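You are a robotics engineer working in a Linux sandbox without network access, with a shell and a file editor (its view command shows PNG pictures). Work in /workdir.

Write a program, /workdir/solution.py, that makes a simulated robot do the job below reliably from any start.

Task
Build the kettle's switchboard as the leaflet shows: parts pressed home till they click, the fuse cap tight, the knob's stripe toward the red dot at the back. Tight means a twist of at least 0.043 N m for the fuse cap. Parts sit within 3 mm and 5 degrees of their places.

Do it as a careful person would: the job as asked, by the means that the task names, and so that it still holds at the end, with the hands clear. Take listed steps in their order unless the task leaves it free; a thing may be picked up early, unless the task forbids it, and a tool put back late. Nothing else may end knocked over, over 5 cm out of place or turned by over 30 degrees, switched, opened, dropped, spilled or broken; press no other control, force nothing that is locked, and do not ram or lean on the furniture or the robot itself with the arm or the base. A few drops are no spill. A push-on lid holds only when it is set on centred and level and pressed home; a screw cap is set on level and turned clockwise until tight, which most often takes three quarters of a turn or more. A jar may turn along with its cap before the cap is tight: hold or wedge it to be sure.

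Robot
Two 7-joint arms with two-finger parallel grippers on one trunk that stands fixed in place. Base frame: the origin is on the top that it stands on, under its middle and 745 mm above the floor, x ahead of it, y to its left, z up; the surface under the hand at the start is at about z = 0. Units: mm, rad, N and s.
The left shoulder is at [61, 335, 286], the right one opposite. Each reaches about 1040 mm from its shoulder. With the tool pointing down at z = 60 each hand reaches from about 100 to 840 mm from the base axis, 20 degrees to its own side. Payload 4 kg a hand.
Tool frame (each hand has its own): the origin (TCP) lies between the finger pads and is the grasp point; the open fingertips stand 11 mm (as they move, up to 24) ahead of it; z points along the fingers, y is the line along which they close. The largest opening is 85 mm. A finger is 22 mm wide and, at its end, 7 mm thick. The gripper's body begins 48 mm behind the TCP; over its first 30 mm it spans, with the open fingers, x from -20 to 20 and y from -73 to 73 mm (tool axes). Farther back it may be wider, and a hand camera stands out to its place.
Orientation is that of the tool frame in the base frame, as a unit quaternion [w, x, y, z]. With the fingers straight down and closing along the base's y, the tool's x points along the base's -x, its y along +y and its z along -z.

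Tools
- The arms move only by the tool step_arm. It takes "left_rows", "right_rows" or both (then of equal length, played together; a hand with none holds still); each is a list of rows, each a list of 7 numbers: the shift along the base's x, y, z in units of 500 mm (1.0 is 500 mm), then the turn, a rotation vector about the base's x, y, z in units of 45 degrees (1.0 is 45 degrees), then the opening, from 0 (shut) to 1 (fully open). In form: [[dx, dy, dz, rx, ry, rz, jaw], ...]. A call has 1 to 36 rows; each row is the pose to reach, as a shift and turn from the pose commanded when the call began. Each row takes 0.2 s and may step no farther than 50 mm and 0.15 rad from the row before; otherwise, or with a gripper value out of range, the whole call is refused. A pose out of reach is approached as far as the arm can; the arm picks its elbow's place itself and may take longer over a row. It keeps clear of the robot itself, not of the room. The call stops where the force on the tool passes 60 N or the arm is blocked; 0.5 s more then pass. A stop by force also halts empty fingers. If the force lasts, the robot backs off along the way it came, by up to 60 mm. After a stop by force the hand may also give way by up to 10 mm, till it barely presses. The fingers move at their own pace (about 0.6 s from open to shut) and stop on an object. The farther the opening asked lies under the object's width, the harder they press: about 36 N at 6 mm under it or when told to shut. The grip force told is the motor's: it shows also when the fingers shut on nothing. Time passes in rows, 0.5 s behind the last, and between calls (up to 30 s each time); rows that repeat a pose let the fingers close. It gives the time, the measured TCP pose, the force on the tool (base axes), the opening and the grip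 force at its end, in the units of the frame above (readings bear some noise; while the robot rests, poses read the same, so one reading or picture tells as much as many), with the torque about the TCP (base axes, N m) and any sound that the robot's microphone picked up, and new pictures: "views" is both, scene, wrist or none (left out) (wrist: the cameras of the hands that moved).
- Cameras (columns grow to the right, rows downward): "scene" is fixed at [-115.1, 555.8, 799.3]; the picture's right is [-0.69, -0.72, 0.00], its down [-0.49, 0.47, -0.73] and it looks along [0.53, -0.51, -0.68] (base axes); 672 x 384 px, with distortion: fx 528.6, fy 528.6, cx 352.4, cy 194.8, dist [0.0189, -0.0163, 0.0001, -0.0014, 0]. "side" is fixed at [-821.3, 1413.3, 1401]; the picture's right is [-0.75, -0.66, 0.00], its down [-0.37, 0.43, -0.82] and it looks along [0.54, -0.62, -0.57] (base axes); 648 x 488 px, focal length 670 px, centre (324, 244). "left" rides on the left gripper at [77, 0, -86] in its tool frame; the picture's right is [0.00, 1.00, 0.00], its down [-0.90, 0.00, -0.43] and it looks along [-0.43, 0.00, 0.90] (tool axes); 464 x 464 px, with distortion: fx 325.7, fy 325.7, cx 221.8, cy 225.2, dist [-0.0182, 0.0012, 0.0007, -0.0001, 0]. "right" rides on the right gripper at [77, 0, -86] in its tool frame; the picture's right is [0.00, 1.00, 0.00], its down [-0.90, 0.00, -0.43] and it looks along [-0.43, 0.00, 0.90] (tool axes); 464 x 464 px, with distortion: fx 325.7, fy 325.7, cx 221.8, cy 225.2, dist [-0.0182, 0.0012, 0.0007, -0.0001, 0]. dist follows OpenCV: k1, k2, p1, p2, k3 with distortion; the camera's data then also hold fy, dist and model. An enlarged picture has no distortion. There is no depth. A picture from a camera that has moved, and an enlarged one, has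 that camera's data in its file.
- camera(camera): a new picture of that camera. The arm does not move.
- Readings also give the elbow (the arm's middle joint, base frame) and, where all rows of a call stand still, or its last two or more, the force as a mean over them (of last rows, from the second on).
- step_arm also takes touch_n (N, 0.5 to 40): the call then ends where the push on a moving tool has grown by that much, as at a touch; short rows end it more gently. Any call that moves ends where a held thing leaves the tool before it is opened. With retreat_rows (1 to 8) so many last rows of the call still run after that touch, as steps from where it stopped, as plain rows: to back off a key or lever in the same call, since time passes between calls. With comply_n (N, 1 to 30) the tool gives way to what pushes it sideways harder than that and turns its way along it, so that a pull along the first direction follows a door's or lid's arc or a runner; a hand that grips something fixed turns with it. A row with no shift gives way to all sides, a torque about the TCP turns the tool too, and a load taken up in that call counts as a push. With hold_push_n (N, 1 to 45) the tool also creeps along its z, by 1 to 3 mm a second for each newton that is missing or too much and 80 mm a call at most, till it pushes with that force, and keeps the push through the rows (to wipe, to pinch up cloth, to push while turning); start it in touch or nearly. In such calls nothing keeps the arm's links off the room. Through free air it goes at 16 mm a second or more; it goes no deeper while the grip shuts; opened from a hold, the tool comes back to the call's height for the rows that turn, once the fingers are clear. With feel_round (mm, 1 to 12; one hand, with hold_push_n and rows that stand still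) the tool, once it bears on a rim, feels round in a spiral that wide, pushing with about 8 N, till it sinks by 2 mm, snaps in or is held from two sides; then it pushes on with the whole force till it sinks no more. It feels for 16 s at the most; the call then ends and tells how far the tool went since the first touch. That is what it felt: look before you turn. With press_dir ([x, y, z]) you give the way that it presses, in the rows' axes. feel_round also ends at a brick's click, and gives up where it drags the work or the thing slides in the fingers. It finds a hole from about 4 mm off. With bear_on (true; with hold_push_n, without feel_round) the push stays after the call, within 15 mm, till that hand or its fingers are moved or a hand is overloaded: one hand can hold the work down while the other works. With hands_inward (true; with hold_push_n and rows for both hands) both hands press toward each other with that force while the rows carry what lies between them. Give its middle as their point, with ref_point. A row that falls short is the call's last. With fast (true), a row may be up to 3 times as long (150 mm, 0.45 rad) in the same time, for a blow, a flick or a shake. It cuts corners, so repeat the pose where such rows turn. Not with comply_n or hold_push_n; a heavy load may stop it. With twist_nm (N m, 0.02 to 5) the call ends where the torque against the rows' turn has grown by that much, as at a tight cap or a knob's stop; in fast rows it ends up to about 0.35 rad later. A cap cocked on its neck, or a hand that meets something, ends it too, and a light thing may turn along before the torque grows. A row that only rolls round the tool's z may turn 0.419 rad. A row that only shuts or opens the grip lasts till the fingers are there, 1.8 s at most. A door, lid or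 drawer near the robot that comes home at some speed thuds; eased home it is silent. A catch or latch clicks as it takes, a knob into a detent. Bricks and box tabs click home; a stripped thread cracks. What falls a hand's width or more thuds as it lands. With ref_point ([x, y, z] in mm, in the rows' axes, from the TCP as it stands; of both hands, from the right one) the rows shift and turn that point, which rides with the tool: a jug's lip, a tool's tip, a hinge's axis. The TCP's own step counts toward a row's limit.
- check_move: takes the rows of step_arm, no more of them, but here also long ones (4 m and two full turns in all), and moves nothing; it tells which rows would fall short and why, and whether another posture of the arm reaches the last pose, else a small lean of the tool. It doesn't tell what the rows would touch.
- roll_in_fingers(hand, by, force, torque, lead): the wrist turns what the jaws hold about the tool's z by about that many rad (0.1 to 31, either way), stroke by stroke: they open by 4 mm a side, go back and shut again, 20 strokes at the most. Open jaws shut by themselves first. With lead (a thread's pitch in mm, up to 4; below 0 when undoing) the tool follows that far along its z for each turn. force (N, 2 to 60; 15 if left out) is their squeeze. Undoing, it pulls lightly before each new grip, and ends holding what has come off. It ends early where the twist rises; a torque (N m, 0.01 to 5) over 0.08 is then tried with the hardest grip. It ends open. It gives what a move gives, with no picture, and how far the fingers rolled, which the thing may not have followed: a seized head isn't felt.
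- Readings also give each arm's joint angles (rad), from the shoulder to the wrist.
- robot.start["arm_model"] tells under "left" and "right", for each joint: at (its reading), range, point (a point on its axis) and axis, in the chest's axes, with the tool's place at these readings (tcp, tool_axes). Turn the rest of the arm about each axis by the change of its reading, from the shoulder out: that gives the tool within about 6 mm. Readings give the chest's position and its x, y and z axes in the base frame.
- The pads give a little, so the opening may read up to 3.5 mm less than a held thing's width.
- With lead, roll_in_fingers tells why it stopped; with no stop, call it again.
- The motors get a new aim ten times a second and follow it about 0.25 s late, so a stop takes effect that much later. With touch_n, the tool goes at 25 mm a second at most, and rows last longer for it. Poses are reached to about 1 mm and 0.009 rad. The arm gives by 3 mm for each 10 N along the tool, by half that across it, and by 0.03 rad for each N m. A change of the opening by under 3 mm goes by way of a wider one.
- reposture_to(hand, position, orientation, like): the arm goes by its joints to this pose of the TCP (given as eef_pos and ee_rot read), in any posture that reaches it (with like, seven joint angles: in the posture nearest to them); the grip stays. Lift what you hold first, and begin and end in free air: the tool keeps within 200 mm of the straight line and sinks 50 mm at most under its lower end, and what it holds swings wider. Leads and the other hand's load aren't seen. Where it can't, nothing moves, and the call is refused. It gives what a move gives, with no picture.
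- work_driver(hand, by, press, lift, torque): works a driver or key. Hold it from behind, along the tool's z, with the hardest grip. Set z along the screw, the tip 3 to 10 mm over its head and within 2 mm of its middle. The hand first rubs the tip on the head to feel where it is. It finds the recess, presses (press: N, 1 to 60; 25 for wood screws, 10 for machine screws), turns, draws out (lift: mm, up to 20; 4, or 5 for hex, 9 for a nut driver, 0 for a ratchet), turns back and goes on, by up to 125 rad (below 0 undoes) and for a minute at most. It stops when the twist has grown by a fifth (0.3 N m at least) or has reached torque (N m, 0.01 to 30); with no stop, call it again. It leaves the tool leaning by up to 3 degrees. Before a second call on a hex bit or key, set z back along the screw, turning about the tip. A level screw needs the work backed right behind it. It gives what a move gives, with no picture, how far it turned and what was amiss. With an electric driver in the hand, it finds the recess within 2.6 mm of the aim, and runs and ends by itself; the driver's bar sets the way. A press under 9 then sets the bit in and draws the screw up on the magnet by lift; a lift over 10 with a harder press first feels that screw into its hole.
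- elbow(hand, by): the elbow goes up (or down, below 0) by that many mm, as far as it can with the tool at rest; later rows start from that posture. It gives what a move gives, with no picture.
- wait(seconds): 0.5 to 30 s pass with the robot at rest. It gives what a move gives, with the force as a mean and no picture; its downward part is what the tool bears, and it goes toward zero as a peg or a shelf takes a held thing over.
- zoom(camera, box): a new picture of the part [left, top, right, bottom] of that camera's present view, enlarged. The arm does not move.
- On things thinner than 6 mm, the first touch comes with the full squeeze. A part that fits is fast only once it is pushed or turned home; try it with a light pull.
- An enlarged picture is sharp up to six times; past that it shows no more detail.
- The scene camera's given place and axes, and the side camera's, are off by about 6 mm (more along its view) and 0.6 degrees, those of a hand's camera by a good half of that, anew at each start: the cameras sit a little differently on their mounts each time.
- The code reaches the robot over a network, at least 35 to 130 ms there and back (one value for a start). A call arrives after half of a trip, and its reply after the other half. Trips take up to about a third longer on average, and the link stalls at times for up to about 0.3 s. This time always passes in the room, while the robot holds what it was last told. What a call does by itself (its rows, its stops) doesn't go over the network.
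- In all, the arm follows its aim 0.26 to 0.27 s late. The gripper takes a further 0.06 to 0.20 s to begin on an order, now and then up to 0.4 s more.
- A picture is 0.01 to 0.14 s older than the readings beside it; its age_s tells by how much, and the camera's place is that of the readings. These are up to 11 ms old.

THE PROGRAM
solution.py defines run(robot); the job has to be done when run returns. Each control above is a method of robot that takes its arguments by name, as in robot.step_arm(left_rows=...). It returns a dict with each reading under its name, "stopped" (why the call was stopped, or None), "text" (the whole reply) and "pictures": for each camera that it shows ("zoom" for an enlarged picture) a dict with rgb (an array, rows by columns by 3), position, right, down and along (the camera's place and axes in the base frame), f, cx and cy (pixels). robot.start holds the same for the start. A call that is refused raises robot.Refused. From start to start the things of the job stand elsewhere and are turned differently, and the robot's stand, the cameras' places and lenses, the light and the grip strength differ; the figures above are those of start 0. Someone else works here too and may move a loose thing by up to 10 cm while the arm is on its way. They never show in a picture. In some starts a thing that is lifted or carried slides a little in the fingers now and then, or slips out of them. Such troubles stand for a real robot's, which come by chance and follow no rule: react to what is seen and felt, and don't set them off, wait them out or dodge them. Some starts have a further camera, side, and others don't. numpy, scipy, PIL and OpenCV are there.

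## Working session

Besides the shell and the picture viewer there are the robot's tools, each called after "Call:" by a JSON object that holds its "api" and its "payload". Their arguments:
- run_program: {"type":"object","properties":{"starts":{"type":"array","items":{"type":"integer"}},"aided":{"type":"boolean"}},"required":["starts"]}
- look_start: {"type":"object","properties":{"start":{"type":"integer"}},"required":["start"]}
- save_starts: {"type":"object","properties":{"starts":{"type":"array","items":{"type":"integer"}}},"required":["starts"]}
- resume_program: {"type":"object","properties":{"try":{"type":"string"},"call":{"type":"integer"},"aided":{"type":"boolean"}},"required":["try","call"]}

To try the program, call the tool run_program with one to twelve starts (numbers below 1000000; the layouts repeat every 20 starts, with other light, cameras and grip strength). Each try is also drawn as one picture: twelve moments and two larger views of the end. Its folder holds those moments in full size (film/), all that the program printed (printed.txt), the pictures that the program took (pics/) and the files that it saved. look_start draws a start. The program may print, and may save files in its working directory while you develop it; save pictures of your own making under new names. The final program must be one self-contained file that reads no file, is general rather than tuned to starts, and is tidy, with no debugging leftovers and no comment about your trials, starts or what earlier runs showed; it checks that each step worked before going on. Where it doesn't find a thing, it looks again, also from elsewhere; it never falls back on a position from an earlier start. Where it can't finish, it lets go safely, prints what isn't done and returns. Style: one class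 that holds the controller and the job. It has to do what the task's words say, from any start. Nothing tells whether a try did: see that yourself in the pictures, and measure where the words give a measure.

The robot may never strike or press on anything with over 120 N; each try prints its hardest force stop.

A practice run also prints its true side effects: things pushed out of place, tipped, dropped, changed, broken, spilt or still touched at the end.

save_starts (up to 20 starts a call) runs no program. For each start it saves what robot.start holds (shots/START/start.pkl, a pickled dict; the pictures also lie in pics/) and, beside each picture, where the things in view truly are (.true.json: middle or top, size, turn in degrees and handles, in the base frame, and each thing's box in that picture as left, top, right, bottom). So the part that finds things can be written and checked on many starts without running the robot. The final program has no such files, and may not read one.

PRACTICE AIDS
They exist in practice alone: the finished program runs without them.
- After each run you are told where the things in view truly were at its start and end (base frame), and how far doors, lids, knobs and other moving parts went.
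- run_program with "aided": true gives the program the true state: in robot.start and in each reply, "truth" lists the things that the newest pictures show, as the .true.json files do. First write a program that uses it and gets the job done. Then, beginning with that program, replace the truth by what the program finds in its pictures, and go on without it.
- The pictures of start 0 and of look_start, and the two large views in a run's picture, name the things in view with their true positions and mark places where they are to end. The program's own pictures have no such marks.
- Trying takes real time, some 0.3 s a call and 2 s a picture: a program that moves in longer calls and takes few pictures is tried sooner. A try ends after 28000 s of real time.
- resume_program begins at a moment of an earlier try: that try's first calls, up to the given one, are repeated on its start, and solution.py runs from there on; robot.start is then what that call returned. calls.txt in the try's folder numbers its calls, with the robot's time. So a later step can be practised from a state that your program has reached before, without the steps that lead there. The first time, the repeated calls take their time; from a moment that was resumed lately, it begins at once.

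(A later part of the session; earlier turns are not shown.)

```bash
            if height() < part.entry - 2.5:
                if height() > part.release + 1.5:
                    self.move(hand, shift(z=part.release - height()) @ self.aim[hand], stride=1.5)
                self.let_go()
                return
            if abs(height() - part.entry) < 2.5:
                held.T = inverse(self.measured(hand)) @ shift(z=part.entry - height()) @ self.measured(hand) @ held.T
                held.sure = True
            self.move(hand, shift(z=part.entry + 4 - height()) @ self.aim[hand], stride=3)
        raise RuntimeError("it does not enter its place")

    def stand_over(self, part, height, opening):
        """Bring a hand upright over a part's seat, its fingertips at this height of the part; gives the hand."""
        tools = [self.case @ seat @ shift(z=height + tip_depth(opening)) @ DOWN
                 for seat in (part.seat @ turn(EZ, angle) for angle in range(0, 360, 30 if part.is_round else 180))]
        for hand, tool in itertools.product(HANDS, tools):
            away, turned = gap(self.aim[hand], tool)
            if away < 60 and turned < 20:
                self.move(hand, raised(self.aim[hand], tool[2, 3]), stride=8)
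                self.opening[hand] = opening
                self.move_exactly(hand, tool, stride=15, rest=1)
                return hand, tool
        for hand in HANDS:
            if self.aim[hand][2, 3] < 160:
                self.back_off(hand)
        solids = self.obstacles()
        ways = [(self.reach(hand, shift(z=10) @ tool, solids), hand, tool) for hand in HANDS for tool in tools[::1 + 2 * part.is_round]]
        for (posture, _), hand, tool in sorted(ways, key=lambda way: way[0][1] + 0.3 * self.is_parked(way[1])):
            self.opening[hand] = opening
            if posture is not None and self.go(hand, shift(z=25) @ tool, posture) and self.move_exactly(hand, tool, stride=12):
                return hand, tool
        raise RuntimeError("no hand gets over its place")

    def press(self, part, heard):
        """Press a part that sits in its guide home with the fingertips; gives the hand."""
        opening, top, force = part.press
        lead = part.entry + 3
        hand, tool = self.stand_over(part, top + lead, opening)
        for push in (force, min(force + 12, 40)):
            self.settle(hand, tool, 0.7)
            self.feel_way(hand, shift(z=-lead - push / 3.3) @ tool, force=push, slow=lead / 2 + push / 3.3)
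            proud = self.measured(hand)[2, 3] - tool[2, 3] + lead
            self.move(hand, shift(z=lead + self.measured(hand)[2, 3] - self.aim[hand][2, 3] - proud) @ self.aim[hand], stride=8)
            if proud < 2 and self.sounds[heard:][-1:] in (["snap"], ["click"]):
                return hand
        if proud < 1.5:
            print(f"The {part.name} sits at its depth, but no click was heard.")
            return hand
        self.forget(part.name)
        raise RuntimeError("it does not go home")

    def screw(self, part):
        """Turn the cap that sits on its neck till it is tight; gives the hand."""
        lead = part.band[1] + part.entry - 8
        hand, tool = self.stand_over(part, 11 + lead, part.shape.size[0] + 12)
        self.settle(hand, tool, 0.5)
        if not self.feel_way(hand, shift(z=-lead) @ tool):
            self.forget(part.name)
            raise RuntimeError("the fingers met something")
        self.settle(hand, shift(z=-lead) @ tool, 0.5)
        for _ in range(4):
            self.order("roll_in_fingers", hand=hand, by=14, force=15, torque=0.15, lead=1.5)
            self.aim[hand], self.opening[hand] = self.measured(hand), self.width(hand)
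            if self.reply["stopped"]:
                self.move(hand, shift(z=lead) @ self.aim[hand], stride=8)
                return hand
        self.forget(part.name)
        raise RuntimeError("it does not get tight")

    def in_guide(self, part):
        T = inverse(self.case @ part.seat) @ self.loose[part.name]
        return np.linalg.norm(T[:2, 3]) < 3.5 and T[2, 3] < part.entry - 1 and tilt(T) < 10

    def advance(self, part, heard):
        """Take the next step with a part; True once it is in its place."""
        if part.name not in self.loose:
            self.search(part)
        if not self.in_guide(part):
            plan = self.plan(part)
            if not self.pick(plan):
                return False
            if plan.goal.seat is None:
                self.put_down(plan.goal.T, plan.second_posture)
                return False
            self.insert(plan)
        if part.press:
            hand = self.press(part, heard)
        elif part.name == "fuse cap":
            hand = self.screw(part)
        else:
            hand = self.stand_over(part, part.band[1] + 20, 20)[0]
        self.move(hand, shift(z=25) @ self.aim[hand], stride=15)
        return self.confirm(hand, part)

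    def confirm(self, hand, part):
        """See that a part sits in its place."""
        self.forget(part.name)
        self.sight_case([self.look(hand)])
        found = self.look_at_part(hand, part, self.case @ part.seat)
        away, turned = min(gap(found.T, self.case @ seat) for seat in seats(part)) if part.folds else (
            gap(found.T, self.case @ part.seat)[0], 0)
        if not found.plausible:
            raise RuntimeError("it is not in its place")
        self.built.append(part.name)
        return True

    def fit(self, part):
        heard, self.failures = len(self.sounds), []
        for _ in range(12):
            try:
                if self.advance(part, heard):
                    return
            except (RuntimeError, self.robot.Refused) as trouble:
                print(f"Trouble with the {part.name}: {trouble}.")
                self.recover()
        raise RuntimeError(f"the {part.name} could not be fitted")

    def build(self):
        try:
            self.survey()
            for part in PARTS.values():
                self.fit(part)
            print("The switchboard is built.")
        except (RuntimeError, self.robot.Refused) as trouble:
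            print(f"Stopped: {trouble}. Not done: {', '.join(name for name in PARTS if name not in self.built)}.")
        self.recover()
        for hand in HANDS:
            self.park(hand)


def run(robot):
    Builder(robot).build()
E
python3 - <<'E'
p='/workdir/src/y1_control.py'; s=open(p).read()
s=s.replace('''        self.loose, self.built, self.sounds = {}, [], []
''','''        self.mat, self.loose, self.last_seen = {}, {}, {}
        self.built, self.sounds, self.failures = [], [], []
        self.parked_spheres = {hand: arm_spheres(arm, best_postures(arm, [PARKED[hand]])[0][0][1], PARKED[hand])
                               for hand, arm in self.arms.items()}
''')
a=s.index('    def move_exactly'); b=s.index('    def grip(')
s=s[:a]+'''    def corrected(self, hand, goal):
        """The pose to command so that the reading, which stays a little off the commanded pose, comes to the goal."""
        aim, now = self.aim[hand], self.measured(hand)
        return pose((aim @ inverse(now) @ goal)[:3, :3], goal[:3, 3] + aim[:3, 3] - now[:3, 3])

    def move_exactly(self, hand, goal, stride=45.0, rest=0):
        return self.move(hand, self.corrected(hand, goal), stride, rest)

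'''+s[b:]
a=s.index('    def things(self)'); b=s.index('    def trunk_spheres')
s=s[:a]+'''    def things(self, but=()):
        """Everything that stands on the table, by name: its shape and pose."""
        things = {name: (PARTS[name].shape, T) for name, T in self.loose.items() if name not in but}
        things.update({name: (PARTS[name].shape, self.case @ PARTS[name].seat) for name in self.built})
        return {**things, "board": (BOARD, self.board), "case": (CASE, self.case), "leaflet": (LEAFLET, self.leaflet)}

    def obstacles(self, but=()):
        if self.board is None:
            return [solid(points) for points in UNSEEN_ROOM]
        return [solid(LEAFLET_ROOM, self.leaflet), *[solid(points, self.board) for points in ROOM],
                *[solid(points, T) for shape, T in self.things(but).values() for points, _ in shape.solids]]

    def bystander(self, hand):
        """The other arm, as it stands."""
        other = other_hand(hand)
        return arm_spheres(self.arms[other], self.joints(other), self.measured(other))

'''+s[b:]
s=s.replace("self.arm_spheres(other_hand(hand))","self.bystander(hand)")
s=s.replace('''    # ------------------------------------------------------------ looking
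''','''    def is_parked(self, hand):
        return gap(self.aim[hand], PARKED[hand])[0] < 10

    def park(self, hand):
        return self.is_parked(hand) or self.travel(hand, PARKED[hand])

    def go(self, hand, goal, posture=None):
        """Travel once the other arm is out of the way."""
        self.park(other_hand(hand))
        return self.travel(hand, goal, posture)

    # ------------------------------------------------------------ looking
''')
s=s.replace("1.0 if self.held else 2.5)\n","-0.6 if self.held else 2.5)\n        if self.mat.get(hand) is not None:\n            read_shades(view, self.mat[hand])\n")
open(p,'w').write(s)
p='/workdir/src/d_arm.py'; s=open(p).read()
s=s.replace('''def column_spheres''','''def arm_spheres(arm, posture, tool):
    return np.vstack([link_spheres(arm, posture)[0], carried(tool, np.vstack([PALM, chain((0, -30, -20), (0, 30, -20), 45, 2)]))])


def column_spheres''')
open(p,'w').write(s)
E
python3 -c "import dbg"
```

```text
(no output)
```

```bash
cd /workdir; ls; wc -l src/*; cat build2.sh; cat dev2/log.py; ls dev2
```

```text
build2.sh
build_dev.sh
dbg.py
dev
dev2
keep
lib.py
meas.py
mock.py
mont.py
pics
plot_layouts.py
runs
shots
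solution.py
src
start0
truth.py
  183 src/a_geom.py
  104 src/b_things.py
  188 src/c1_pictures.py
  344 src/c2_find.py
  218 src/d_arm.py
   70 src/e_grasps.py
  194 src/y1_control.py
  161 src/y2_search.py
   80 src/y3_plan.py
  314 src/y4_job.py
 1856 total
cd /workdir; (for f in src/[a-x]*.py; do cat $f; printf '\n\n'; done; cat src/y*.py; cat dev2/log.py; for n in "$@"; do cat dev2/$n.py; done) > solution.py; python3 -c "import ast;ast.parse(open('solution.py').read())"

import time as _time, pickle as _pickle, sys as _sys
_f=open('log.txt','w'); _t0=_time.time(); _views=[]
def note(*a):
    _f.write(' '.join(map(str,a))+'\n'); _f.flush()
np.set_printoptions(precision=2,suppress=True,linewidth=200)
_order=Builder.order
def _logged(self,control,**a):
    c0=_time.process_time(); cpu=c0-getattr(self,'_cpu',c0)
    f=_sys._getframe(1); names=[]
    while f and len(names)<6: names.append(f.f_code.co_name); f=f.f_back
    who='<'.join([n for n in names if n not in('follow','move','<genexpr>','<module>','run')][:2])
    try: ok=_order(self,control,**a)
    except Exception as e:
        note('REFUSED',control,who,str(e)[:300]); raise
    r=self.reply; self._n=getattr(self,'_n',0)+1
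    h=a.get('hand') or a.get('camera') or ('left' if 'left_rows' in a else 'right')
    extra={k:v for k,v in a.items() if k not in('left_rows','right_rows','hand','camera','position','orientation','like')}
    rows=len(a.get(h+'_rows',[]))
    txt=' | '.join(l for l in r['text'].split('\n') if l and not l.startswith(('left_','right_','chest','time_s','head pan')) and 'joints allow' not in l) if control!='zoom' else ''
    if control=='zoom': note(f"#{self._n} t={r['time_s']} cpu={cpu:.1f} zoom {h} v{len(_views)} {who}")
    else: note(f"#{self._n} t={r['time_s']} cpu={cpu:.1f} {control[:4]} {h} {rows} {who} {extra or ''} p={r[h+'_eef_pos']} F={r[h+'_force']} M={r[h+'_torque']} w={r[h+'_width']} q={np.round(r[h+'_joint angles'],1).tolist()} {txt[:260]}")
    self._cpu=_time.process_time()
    return ok
def _depth():
    n=0; f=_sys._getframe()
    while f: n+=1; f=f.f_back
    return n-1
Builder.order=_logged
_look=Builder.look
class _Tap:
    def __init__(self,robot): self._r=robot; self.last=None
    def __getattr__(self,n): return getattr(self._r,n)
    def zoom(self,**a):
        self.last=self._r.zoom(**a); return self.last
_init=Builder.__init__
def _init2(self,robot): _init(self,_Tap(robot))
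Builder.__init__=_init2
def _looked(self,hand,point=None,size=None):
    c0=_time.process_time(); cpu=c0-getattr(self,'_cpu',c0)
    v=_look(self,hand,point,size); self._n=getattr(self,'_n',0)+1
    p=dict(self.robot.last['pictures']['zoom']); self.truth=self.robot.last.get('truth')
    note(f"#{self._n} cpu={cpu:.1f} zoom {hand} v{len(_views)} {_sys._getframe(1).f_code.co_name} {point if point is None else np.round(point)} {size}"); self._cpu=_time.process_time()
    _views.append(dict(pic=p,hand=hand,tcp=self.measured(hand)[:3,3],mount=self.mount[hand],truth=self.truth,point=point,size=size,who=_sys._getframe(1).f_code.co_name,
        depth=np.minimum(v.robot_depth,6e4).astype(np.uint16)[::2,::2].copy(),width=self.width(hand),time=self.reply['time_s'],n=self._n,case=self.case,loose=dict(self.loose),built=list(self.built),held=self.held and (self.held.part.name,self.held.T)))
    v.number=len(_views)-1
    return v
Builder.look=_looked
def dump():
    import zlib
    open('views.pkl','wb').write(_pickle.dumps(_views)); note('real',round(_time.time()-_t0))
big.py
cal.py
d1.py
log.py
```

```bash
cd /workdir; cat src/a_geom.py src/b_things.py
```

```text
import itertools
import re
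from types import SimpleNamespace

import cv2
import numpy as np
from scipy.optimize import least_squares, linear_sum_assignment
from scipy.spatial import ConvexHull
from scipy.spatial.transform import Rotation

# ---------------------------------------------------------------- poses (4 x 4, mm)

EX, EY, EZ = np.eye(3)


def unit(v):
    v = np.asarray(v, float)
    return v / (np.linalg.norm(v, axis=-1, keepdims=True) + 1e-12)


def pose(rotation=None, position=(0, 0, 0)):
    T = np.eye(4)
    if rotation is not None:
        T[:3, :3] = rotation
    T[:3, 3] = position
    return T


def shift(x=0.0, y=0.0, z=0.0):
    return pose(None, (x, y, z))


def turn(axis, degrees):
    return pose(Rotation.from_rotvec(unit(axis) * np.radians(degrees)).as_matrix())


def twist(v):
    """The pose for a rotation vector followed by a shift."""
    return pose(cv2.Rodrigues(np.array(v[:3], float))[0], v[3:])


def rotvec(R):
    return Rotation.from_matrix(R[:3, :3]).as_rotvec()


def inverse(T):
    return pose(T[:3, :3].T, -T[:3, :3].T @ T[:3, 3])


def apply(T, points):
    return np.asarray(points, float) @ T[:3, :3].T + T[:3, 3]


def angle_between(a, b):
    return float(np.degrees(np.arccos(np.clip(unit(a) @ unit(b), -1, 1))))


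def tilt(T):
    return angle_between(T[:3, 2], EZ)


def about(point, T):
    """The motion T, made about this point."""
    return pose(None, point) @ T @ pose(None, -np.asarray(point))


def spread_directions(count):
    z, a = 1 - (2 * np.arange(count) + 1) / count, 2.39996 * np.arange(count)
    return np.c_[np.sqrt(1 - z * z) * np.cos(a), np.sqrt(1 - z * z) * np.sin(a), z]


def leaning(source, target):
    """The shortest turn that takes one direction to another."""
    axis = np.cross(source, target)
    return turn(axis if np.linalg.norm(axis) > 1e-9 else EX, angle_between(source, target))


def gap(A, B):
    """How far two poses lie apart: mm and degrees."""
    return float(np.linalg.norm(A[:3, 3] - B[:3, 3])), float(np.degrees(np.linalg.norm(rotvec(A @ inverse(B)))))


# ---------------------------------------------------------------- shapes: convex solids and the marks drawn on them

COLOURS = ("black", "white", "grey", "red", "orange", "green", "steel", "gold", "brown", "mat", "wood", "print", "any")


def block(width, depth, low, high, x=0.0, y=0.0):
    return np.array([(x + i * width / 2, y + k * depth / 2, z) for i in (-1, 1) for k in (-1, 1) for z in (low, high)])


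def ring(diameter, z, x=0.0, y=0.0, sides=24):
    a = np.arange(sides) * 2 * np.pi / sides
    return np.c_[x + diameter / 2 * np.cos(a), y + diameter / 2 * np.sin(a), np.full(sides, float(z))]


def lathe(*profile, x=0.0, y=0.0, sides=24):
    """A round solid through the given (diameter, height) pairs."""
    return np.vstack([ring(diameter, z, x, y, sides) for diameter, z in profile])


def outline(width, depth, z, x=0.0, y=0.0):
    return np.array([(x + i * width / 2, y + k * depth / 2, z) for i, k in ((-1, -1), (1, -1), (1, 1), (-1, 1))])


def planes_of(points):
    equations = ConvexHull(points).equations
    return equations[np.unique(np.round(equations, 5) + 0.0, axis=0, return_index=True)[1]]


def moved_planes(T, plane_sets):
    back = inverse(T)
    return [planes @ back for planes in plane_sets]


def edge_samples(solids, marks, spacing):
    """Rows of place, direction, the normals on either side, length, and 0 / 1 / 2 for a crease, a rounding, a mark."""
    rows = []

    def add(a, b, first, second, kind):
        length = np.linalg.norm(b - a)
        count = max(1, round(length / spacing))
        for t in (np.arange(count) + 0.5) / count:
            rows.append([*(a + t * (b - a)), *((b - a) / length), *first, *second, length / count, kind])

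    for points, _ in solids:
        hull = ConvexHull(points)
        for i, (corners, neighbours) in enumerate(zip(hull.simplices, hull.neighbors)):
            for opposite, k in enumerate(neighbours):
                first, second = hull.equations[i, :3], hull.equations[k, :3]
                if k > i and first @ second < 0.9999:
                    add(*points[np.delete(corners, opposite)], first, second, first @ second > 0.45)
    for points, normal, _ in marks:
        for a, b in zip(points, np.roll(points, -1, axis=0)):
            add(a, b, normal, normal, 2)
    return np.array(rows)


def skin_samples(solids, marks, spacing):
    """Rows of place, normal, area and colour, spread evenly over the surfaces."""
    rows = []
    for points, colour in solids:
        hull = ConvexHull(points)
        a, b, c = points[hull.simplices].transpose(1, 0, 2)
        areas = np.linalg.norm(np.cross(b - a, c - a), axis=1) / 2
        count = max(12, int(areas.sum() / spacing ** 2))
        steps = np.arange(count) + 0.5
        face = np.searchsorted(np.cumsum(areas), steps / count * areas.sum())
        u, v = np.sqrt(steps * 0.7548777 % 1)[:, None], (steps * 0.5698403 % 1)[:, None]
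        places = (1 - u) * a[face] + u * (1 - v) * b[face] + u * v * c[face]
        rows.append(np.c_[places, hull.equations[face, :3], np.tile((areas.sum() / count, COLOURS.index(colour)), (count, 1))])
    rows = np.vstack(rows)
    for points, normal, colour in marks:
        if colour:
            prism = planes_of(np.vstack([points - 0.5 * normal, points + 0.5 * normal]))
            rows[(rows[:, :3] @ prism[:, :3].T + prism[:, 3]).max(1) < 0, 7] = COLOURS.index(colour)
    return rows


def make_shape(solids, marks=(), spacing=1.5):
    """A shape from convex solids (points, colour) and closed marks (points, normal, colour) that lie on them."""
    edges, skin = edge_samples(solids, marks, spacing), skin_samples(solids, marks, 1.8 * spacing)
    corners = np.vstack([points for points, _ in solids])
    return SimpleNamespace(points=edges[:, :3], tangents=edges[:, 3:6], first=edges[:, 6:9], second=edges[:, 9:12],
                           length=edges[:, 12], rounded=edges[:, 13] == 1, mark=edges[:, 13] == 2,
                           skin=skin[:, :3], normals=skin[:, 3:6], area=skin[:, 6], colour=skin[:, 7].astype(int),
                           solids=solids, marks=marks, planes=[planes_of(points) for points, _ in solids],
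                           corners=corners[ConvexHull(corners).vertices], middle=(corners.min(0) + corners.max(0)) / 2,
                           size=np.ptp(corners, axis=0), skin_shown=None, edges_shown=None)


def hidden(points, eye, plane_sets, clearance=0.25):
    """Which points the convex solids hide from the eye."""
    rays = eye - points
    covered = np.zeros(len(points), bool)
    for planes in plane_sets:
        height = points @ planes[:, :3].T + planes[:, 3] + clearance
        slope = rays @ planes[:, :3].T
        t = -height / np.where(np.abs(slope) < 1e-9, 1e-9, slope)
        enter = np.where(slope < 0, t, 0).max(1)
        leave = np.where(slope >= 0, t, 1).min(1)
        covered |= np.maximum(enter, 0) < np.minimum(leave, 1)
    return covered
# ---------------------------------------------------------------- the things of the job
# Each thing's own axes: x along the switchboard, y toward its back, z up.

BOARD_TOP, CASE_TOP = 9.0, 59.0
SLOTS = ((-100.8, 22), (-78.2, 22), (-55.6, 22), (-22.0, 44), (11.6, 22), (45.2, 44), (89.8, 44))
CASE = make_shape([(block(280, 104, -50, -40), "brown"), (block(248, 66, -40, 0), "white")],
                  [(outline(width - 3.4, 34.6, 0, x), EZ, "any") for x, width in SLOTS], spacing=3)
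FUSE_STAND, LIGHT_STAND, FRAME_REST = shift(-310, 95), shift(320, 92), shift(0, -85, 10)
BOARD = make_shape([(block(735.6, 295.6, -1, 0), "mat"), (block(28, 28, 0, 12, *FUSE_STAND[:2, 3]), "wood"),
                    (block(48, 40, 0, 18, *LIGHT_STAND[:2, 3]), "any"),
                    *[(block(12, 70, 0, 10, x, FRAME_REST[1, 3]), "wood") for x in (-80, 80)]], spacing=6)
LEAFLET = make_shape([(np.array([(x, y, z) for x in (-210, 210) for y, z in ((0, 0), (124, 265), (128, 263), (6, 0))]),
                       "print"), (block(420, 189, 0, 1, y=100.5), "print")], spacing=8)
LEAFLET_ROOM = np.array([(x, y, z) for x in (-210, 210) for y, z in ((0, 0), (124, 265), (130, 265), (195, 0))])

ROOM = [block(4000, 4000, -200, -BOARD_TOP), block(740, 300, -BOARD_TOP, 0), block(4000, 200, -BOARD_TOP, 2000, y=545),
        block(200, 4000, -BOARD_TOP, 2000, x=815)]
TABLE_TOP = np.array([(-610, -400), (680, 410)])
UNSEEN_ROOM = [block(4000, 4000, -200, 110), block(600, 4000, 0, 275, x=750), block(200, 4000, 0, 2000, x=835),
               block(4000, 200, 0, 2000, y=-775)]


def module(width, colour, solids=(), marks=()):
    """A flange on a black body with a brass clip at either end."""
    body = np.vstack([block(width - 6.4, 31.6, 0, 0), block(width - 4, 34, 1.2, 20)])
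    clips = [(np.array([(x, side * 17.0, z) for x, z in ((-3.1, 3), (3.1, 3), (3.1, 12), (-3.1, 12))]), side * EY, "any")
             for side in (-1, 1)]
    return make_shape([(body, "black"), (block(width, 40, 20, 31), colour), *solids], [*clips, *marks])


def rocker(colour):
    return [(np.vstack([block(17, 0, 31, 32.4), block(17, 0, 31, 34, y=y)]), colour) for y in (-16, 16)]


def holes(*places):
    return [(ring(diameter, 31, x, y, 16), EZ, "any") for diameter, x, y in places]


def dial():
    ticks = [(apply(turn(EZ, angle), outline(0.6, 3.1, 31, 0, 16)), EZ, None) for angle in range(30, 360, 30)]
    return [(ring(5, 31, 0, 16.6, 12), EZ, "red"), *ticks]


def rounded_box(width, depth, low, high, radius):
    inset = [(0, 1, 1), (1, 0, 1), (1, 1, 0), (0.3, 0.3, 1), (0.3, 1, 0.3), (1, 0.3, 0.3)]
    return np.vstack([block(width - 2 * radius * i, depth - 2 * radius * k, low + radius * n, high - radius * n)
                      for i, k, n in inset])


def make_part(name, shape, seat, band, entry, release, press=None, folds=2, is_round=False, stand=None):
    """
    seat: its place in the case's axes; band: the heights between which it is gripped;
    entry, release: how far over its seat it meets its guide, and where it is let go;
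    press: the opening and height of the fingertips that press it home, and their force;
    folds: how many turns of it fit (0: any); stand: its holder in the board's axes, if it cannot stand alone.
    """
    return SimpleNamespace(name=name, shape=shape, seat=seat, band=band, entry=entry, release=release, press=press,
                           folds=folds, is_round=is_round, stand=stand)


def slot_part(name, slot, shape, top=31.0, folds=2):
    return make_part(name, shape, shift(SLOTS[slot][0], 0, -20), (20, 31), 20, 10, (22, top, 25), folds)


PARTS = {part.name: part for part in (
    slot_part("fuse holder", 0, module(22, "black", [(lathe((11.4, 31), (11.4, 37), (10.6, 38)), "black")],
                                       [(ring(8, 38, sides=16), EZ, None)])),
    slot_part("pilot lamp", 1, module(22, "orange", [(block(16, 30, 31, 33), "orange")]), 33),
    slot_part("red switch", 2, module(22, "red", rocker("red")), 33.7),
    slot_part("three-pin socket", 3, module(44, "white", marks=holes((7.4, 0, 11), (5.5, -9.5, -8), (5.5, 9.5, -8))), folds=1),
    slot_part("white switch", 4, module(22, "white", rocker("white")), 33.7),
    slot_part("two-pin socket", 5, module(44, "grey", marks=holes((5.9, -9.5, 0), (5.9, 9.5, 0)))),
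    slot_part("timer unit", 6, module(44, "white", [(lathe((6, 31), (6, 40.5), (4, 42), sides=12), "steel")], dial()), folds=1),
    make_part("cover frame", make_shape([*[(block(246, 9.4, 0, 9, y=y), "gold") for y in (-25.3, 25.3)],
                                         *[(block(10.4, 41.2, 0, 9, x=x), "gold") for x in (-117.8, 117.8)]], spacing=3),
              shift(), (0, 9), 11, 3, (45, 9, 30)),
    make_part("fuse", make_shape([(lathe((6, 0), (6, 35), sides=16), "steel")], spacing=1),
              shift(SLOTS[0][0], 0, -6.7), (0, 35), 24.7, 6, None, 0, True, FUSE_STAND),
    make_part("fuse cap", make_shape([(lathe((19.6, 0), (19.3, 21)), "black")], [(ring(12.6, 0), -EZ, None)]),
              shift(SLOTS[0][0], 0, 11), (0, 21), 7.5, 2.5, None, 0, True),
    make_part("timer knob", make_shape([(lathe((25.3, 0), (23.5, 17)), "black")],
                                       [(outline(2.6, 11, 17, 0, 5.6), EZ, "white"), (ring(6.4, 0, sides=12), -EZ, None)]),
              shift(SLOTS[6][0], 0, 11.3), (0, 17), 10.7, 3, (0, 17, 18), 1, True),
    make_part("night light", make_shape([(rounded_box(38, 34, 16, 38, 3), "green"),
                                         (lathe((27, 38), (26, 42), (21.5, 46), (12, 49), (3, 50)), "white"),
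                                         *[(lathe((2.4, 0), (4.2, 2), (4.2, 16), x=x, sides=8), "any") for x in (-9.5, 9.5)]]),
              shift(SLOTS[5][0], 0, -5), (18, 36), 16, 7, (0, 50, 40), stand=LIGHT_STAND @ shift(z=1)))}
FRAME = PARTS["cover frame"]


def seats(part):
    """All the turns of a part's seat that are as good as one another."""
    return [part.seat @ turn(EZ, angle) for angle in range(0, 360, 360 // (part.folds or 12))]


def assembly(names):
    """The case with these parts in their places, as one shape."""
    solids, marks = list(CASE.solids), list(CASE.marks)
    for part in map(PARTS.get, names):
        solids += [(apply(part.seat, points), colour) for points, colour in part.shape.solids
                   if apply(part.seat, points)[:, 2].max() > 0.5]
        marks += [(apply(part.seat, points), normal, colour) for points, normal, colour in part.shape.marks
                  if normal[2] > 0.5]
    return make_shape(solids, marks, spacing=3)
```

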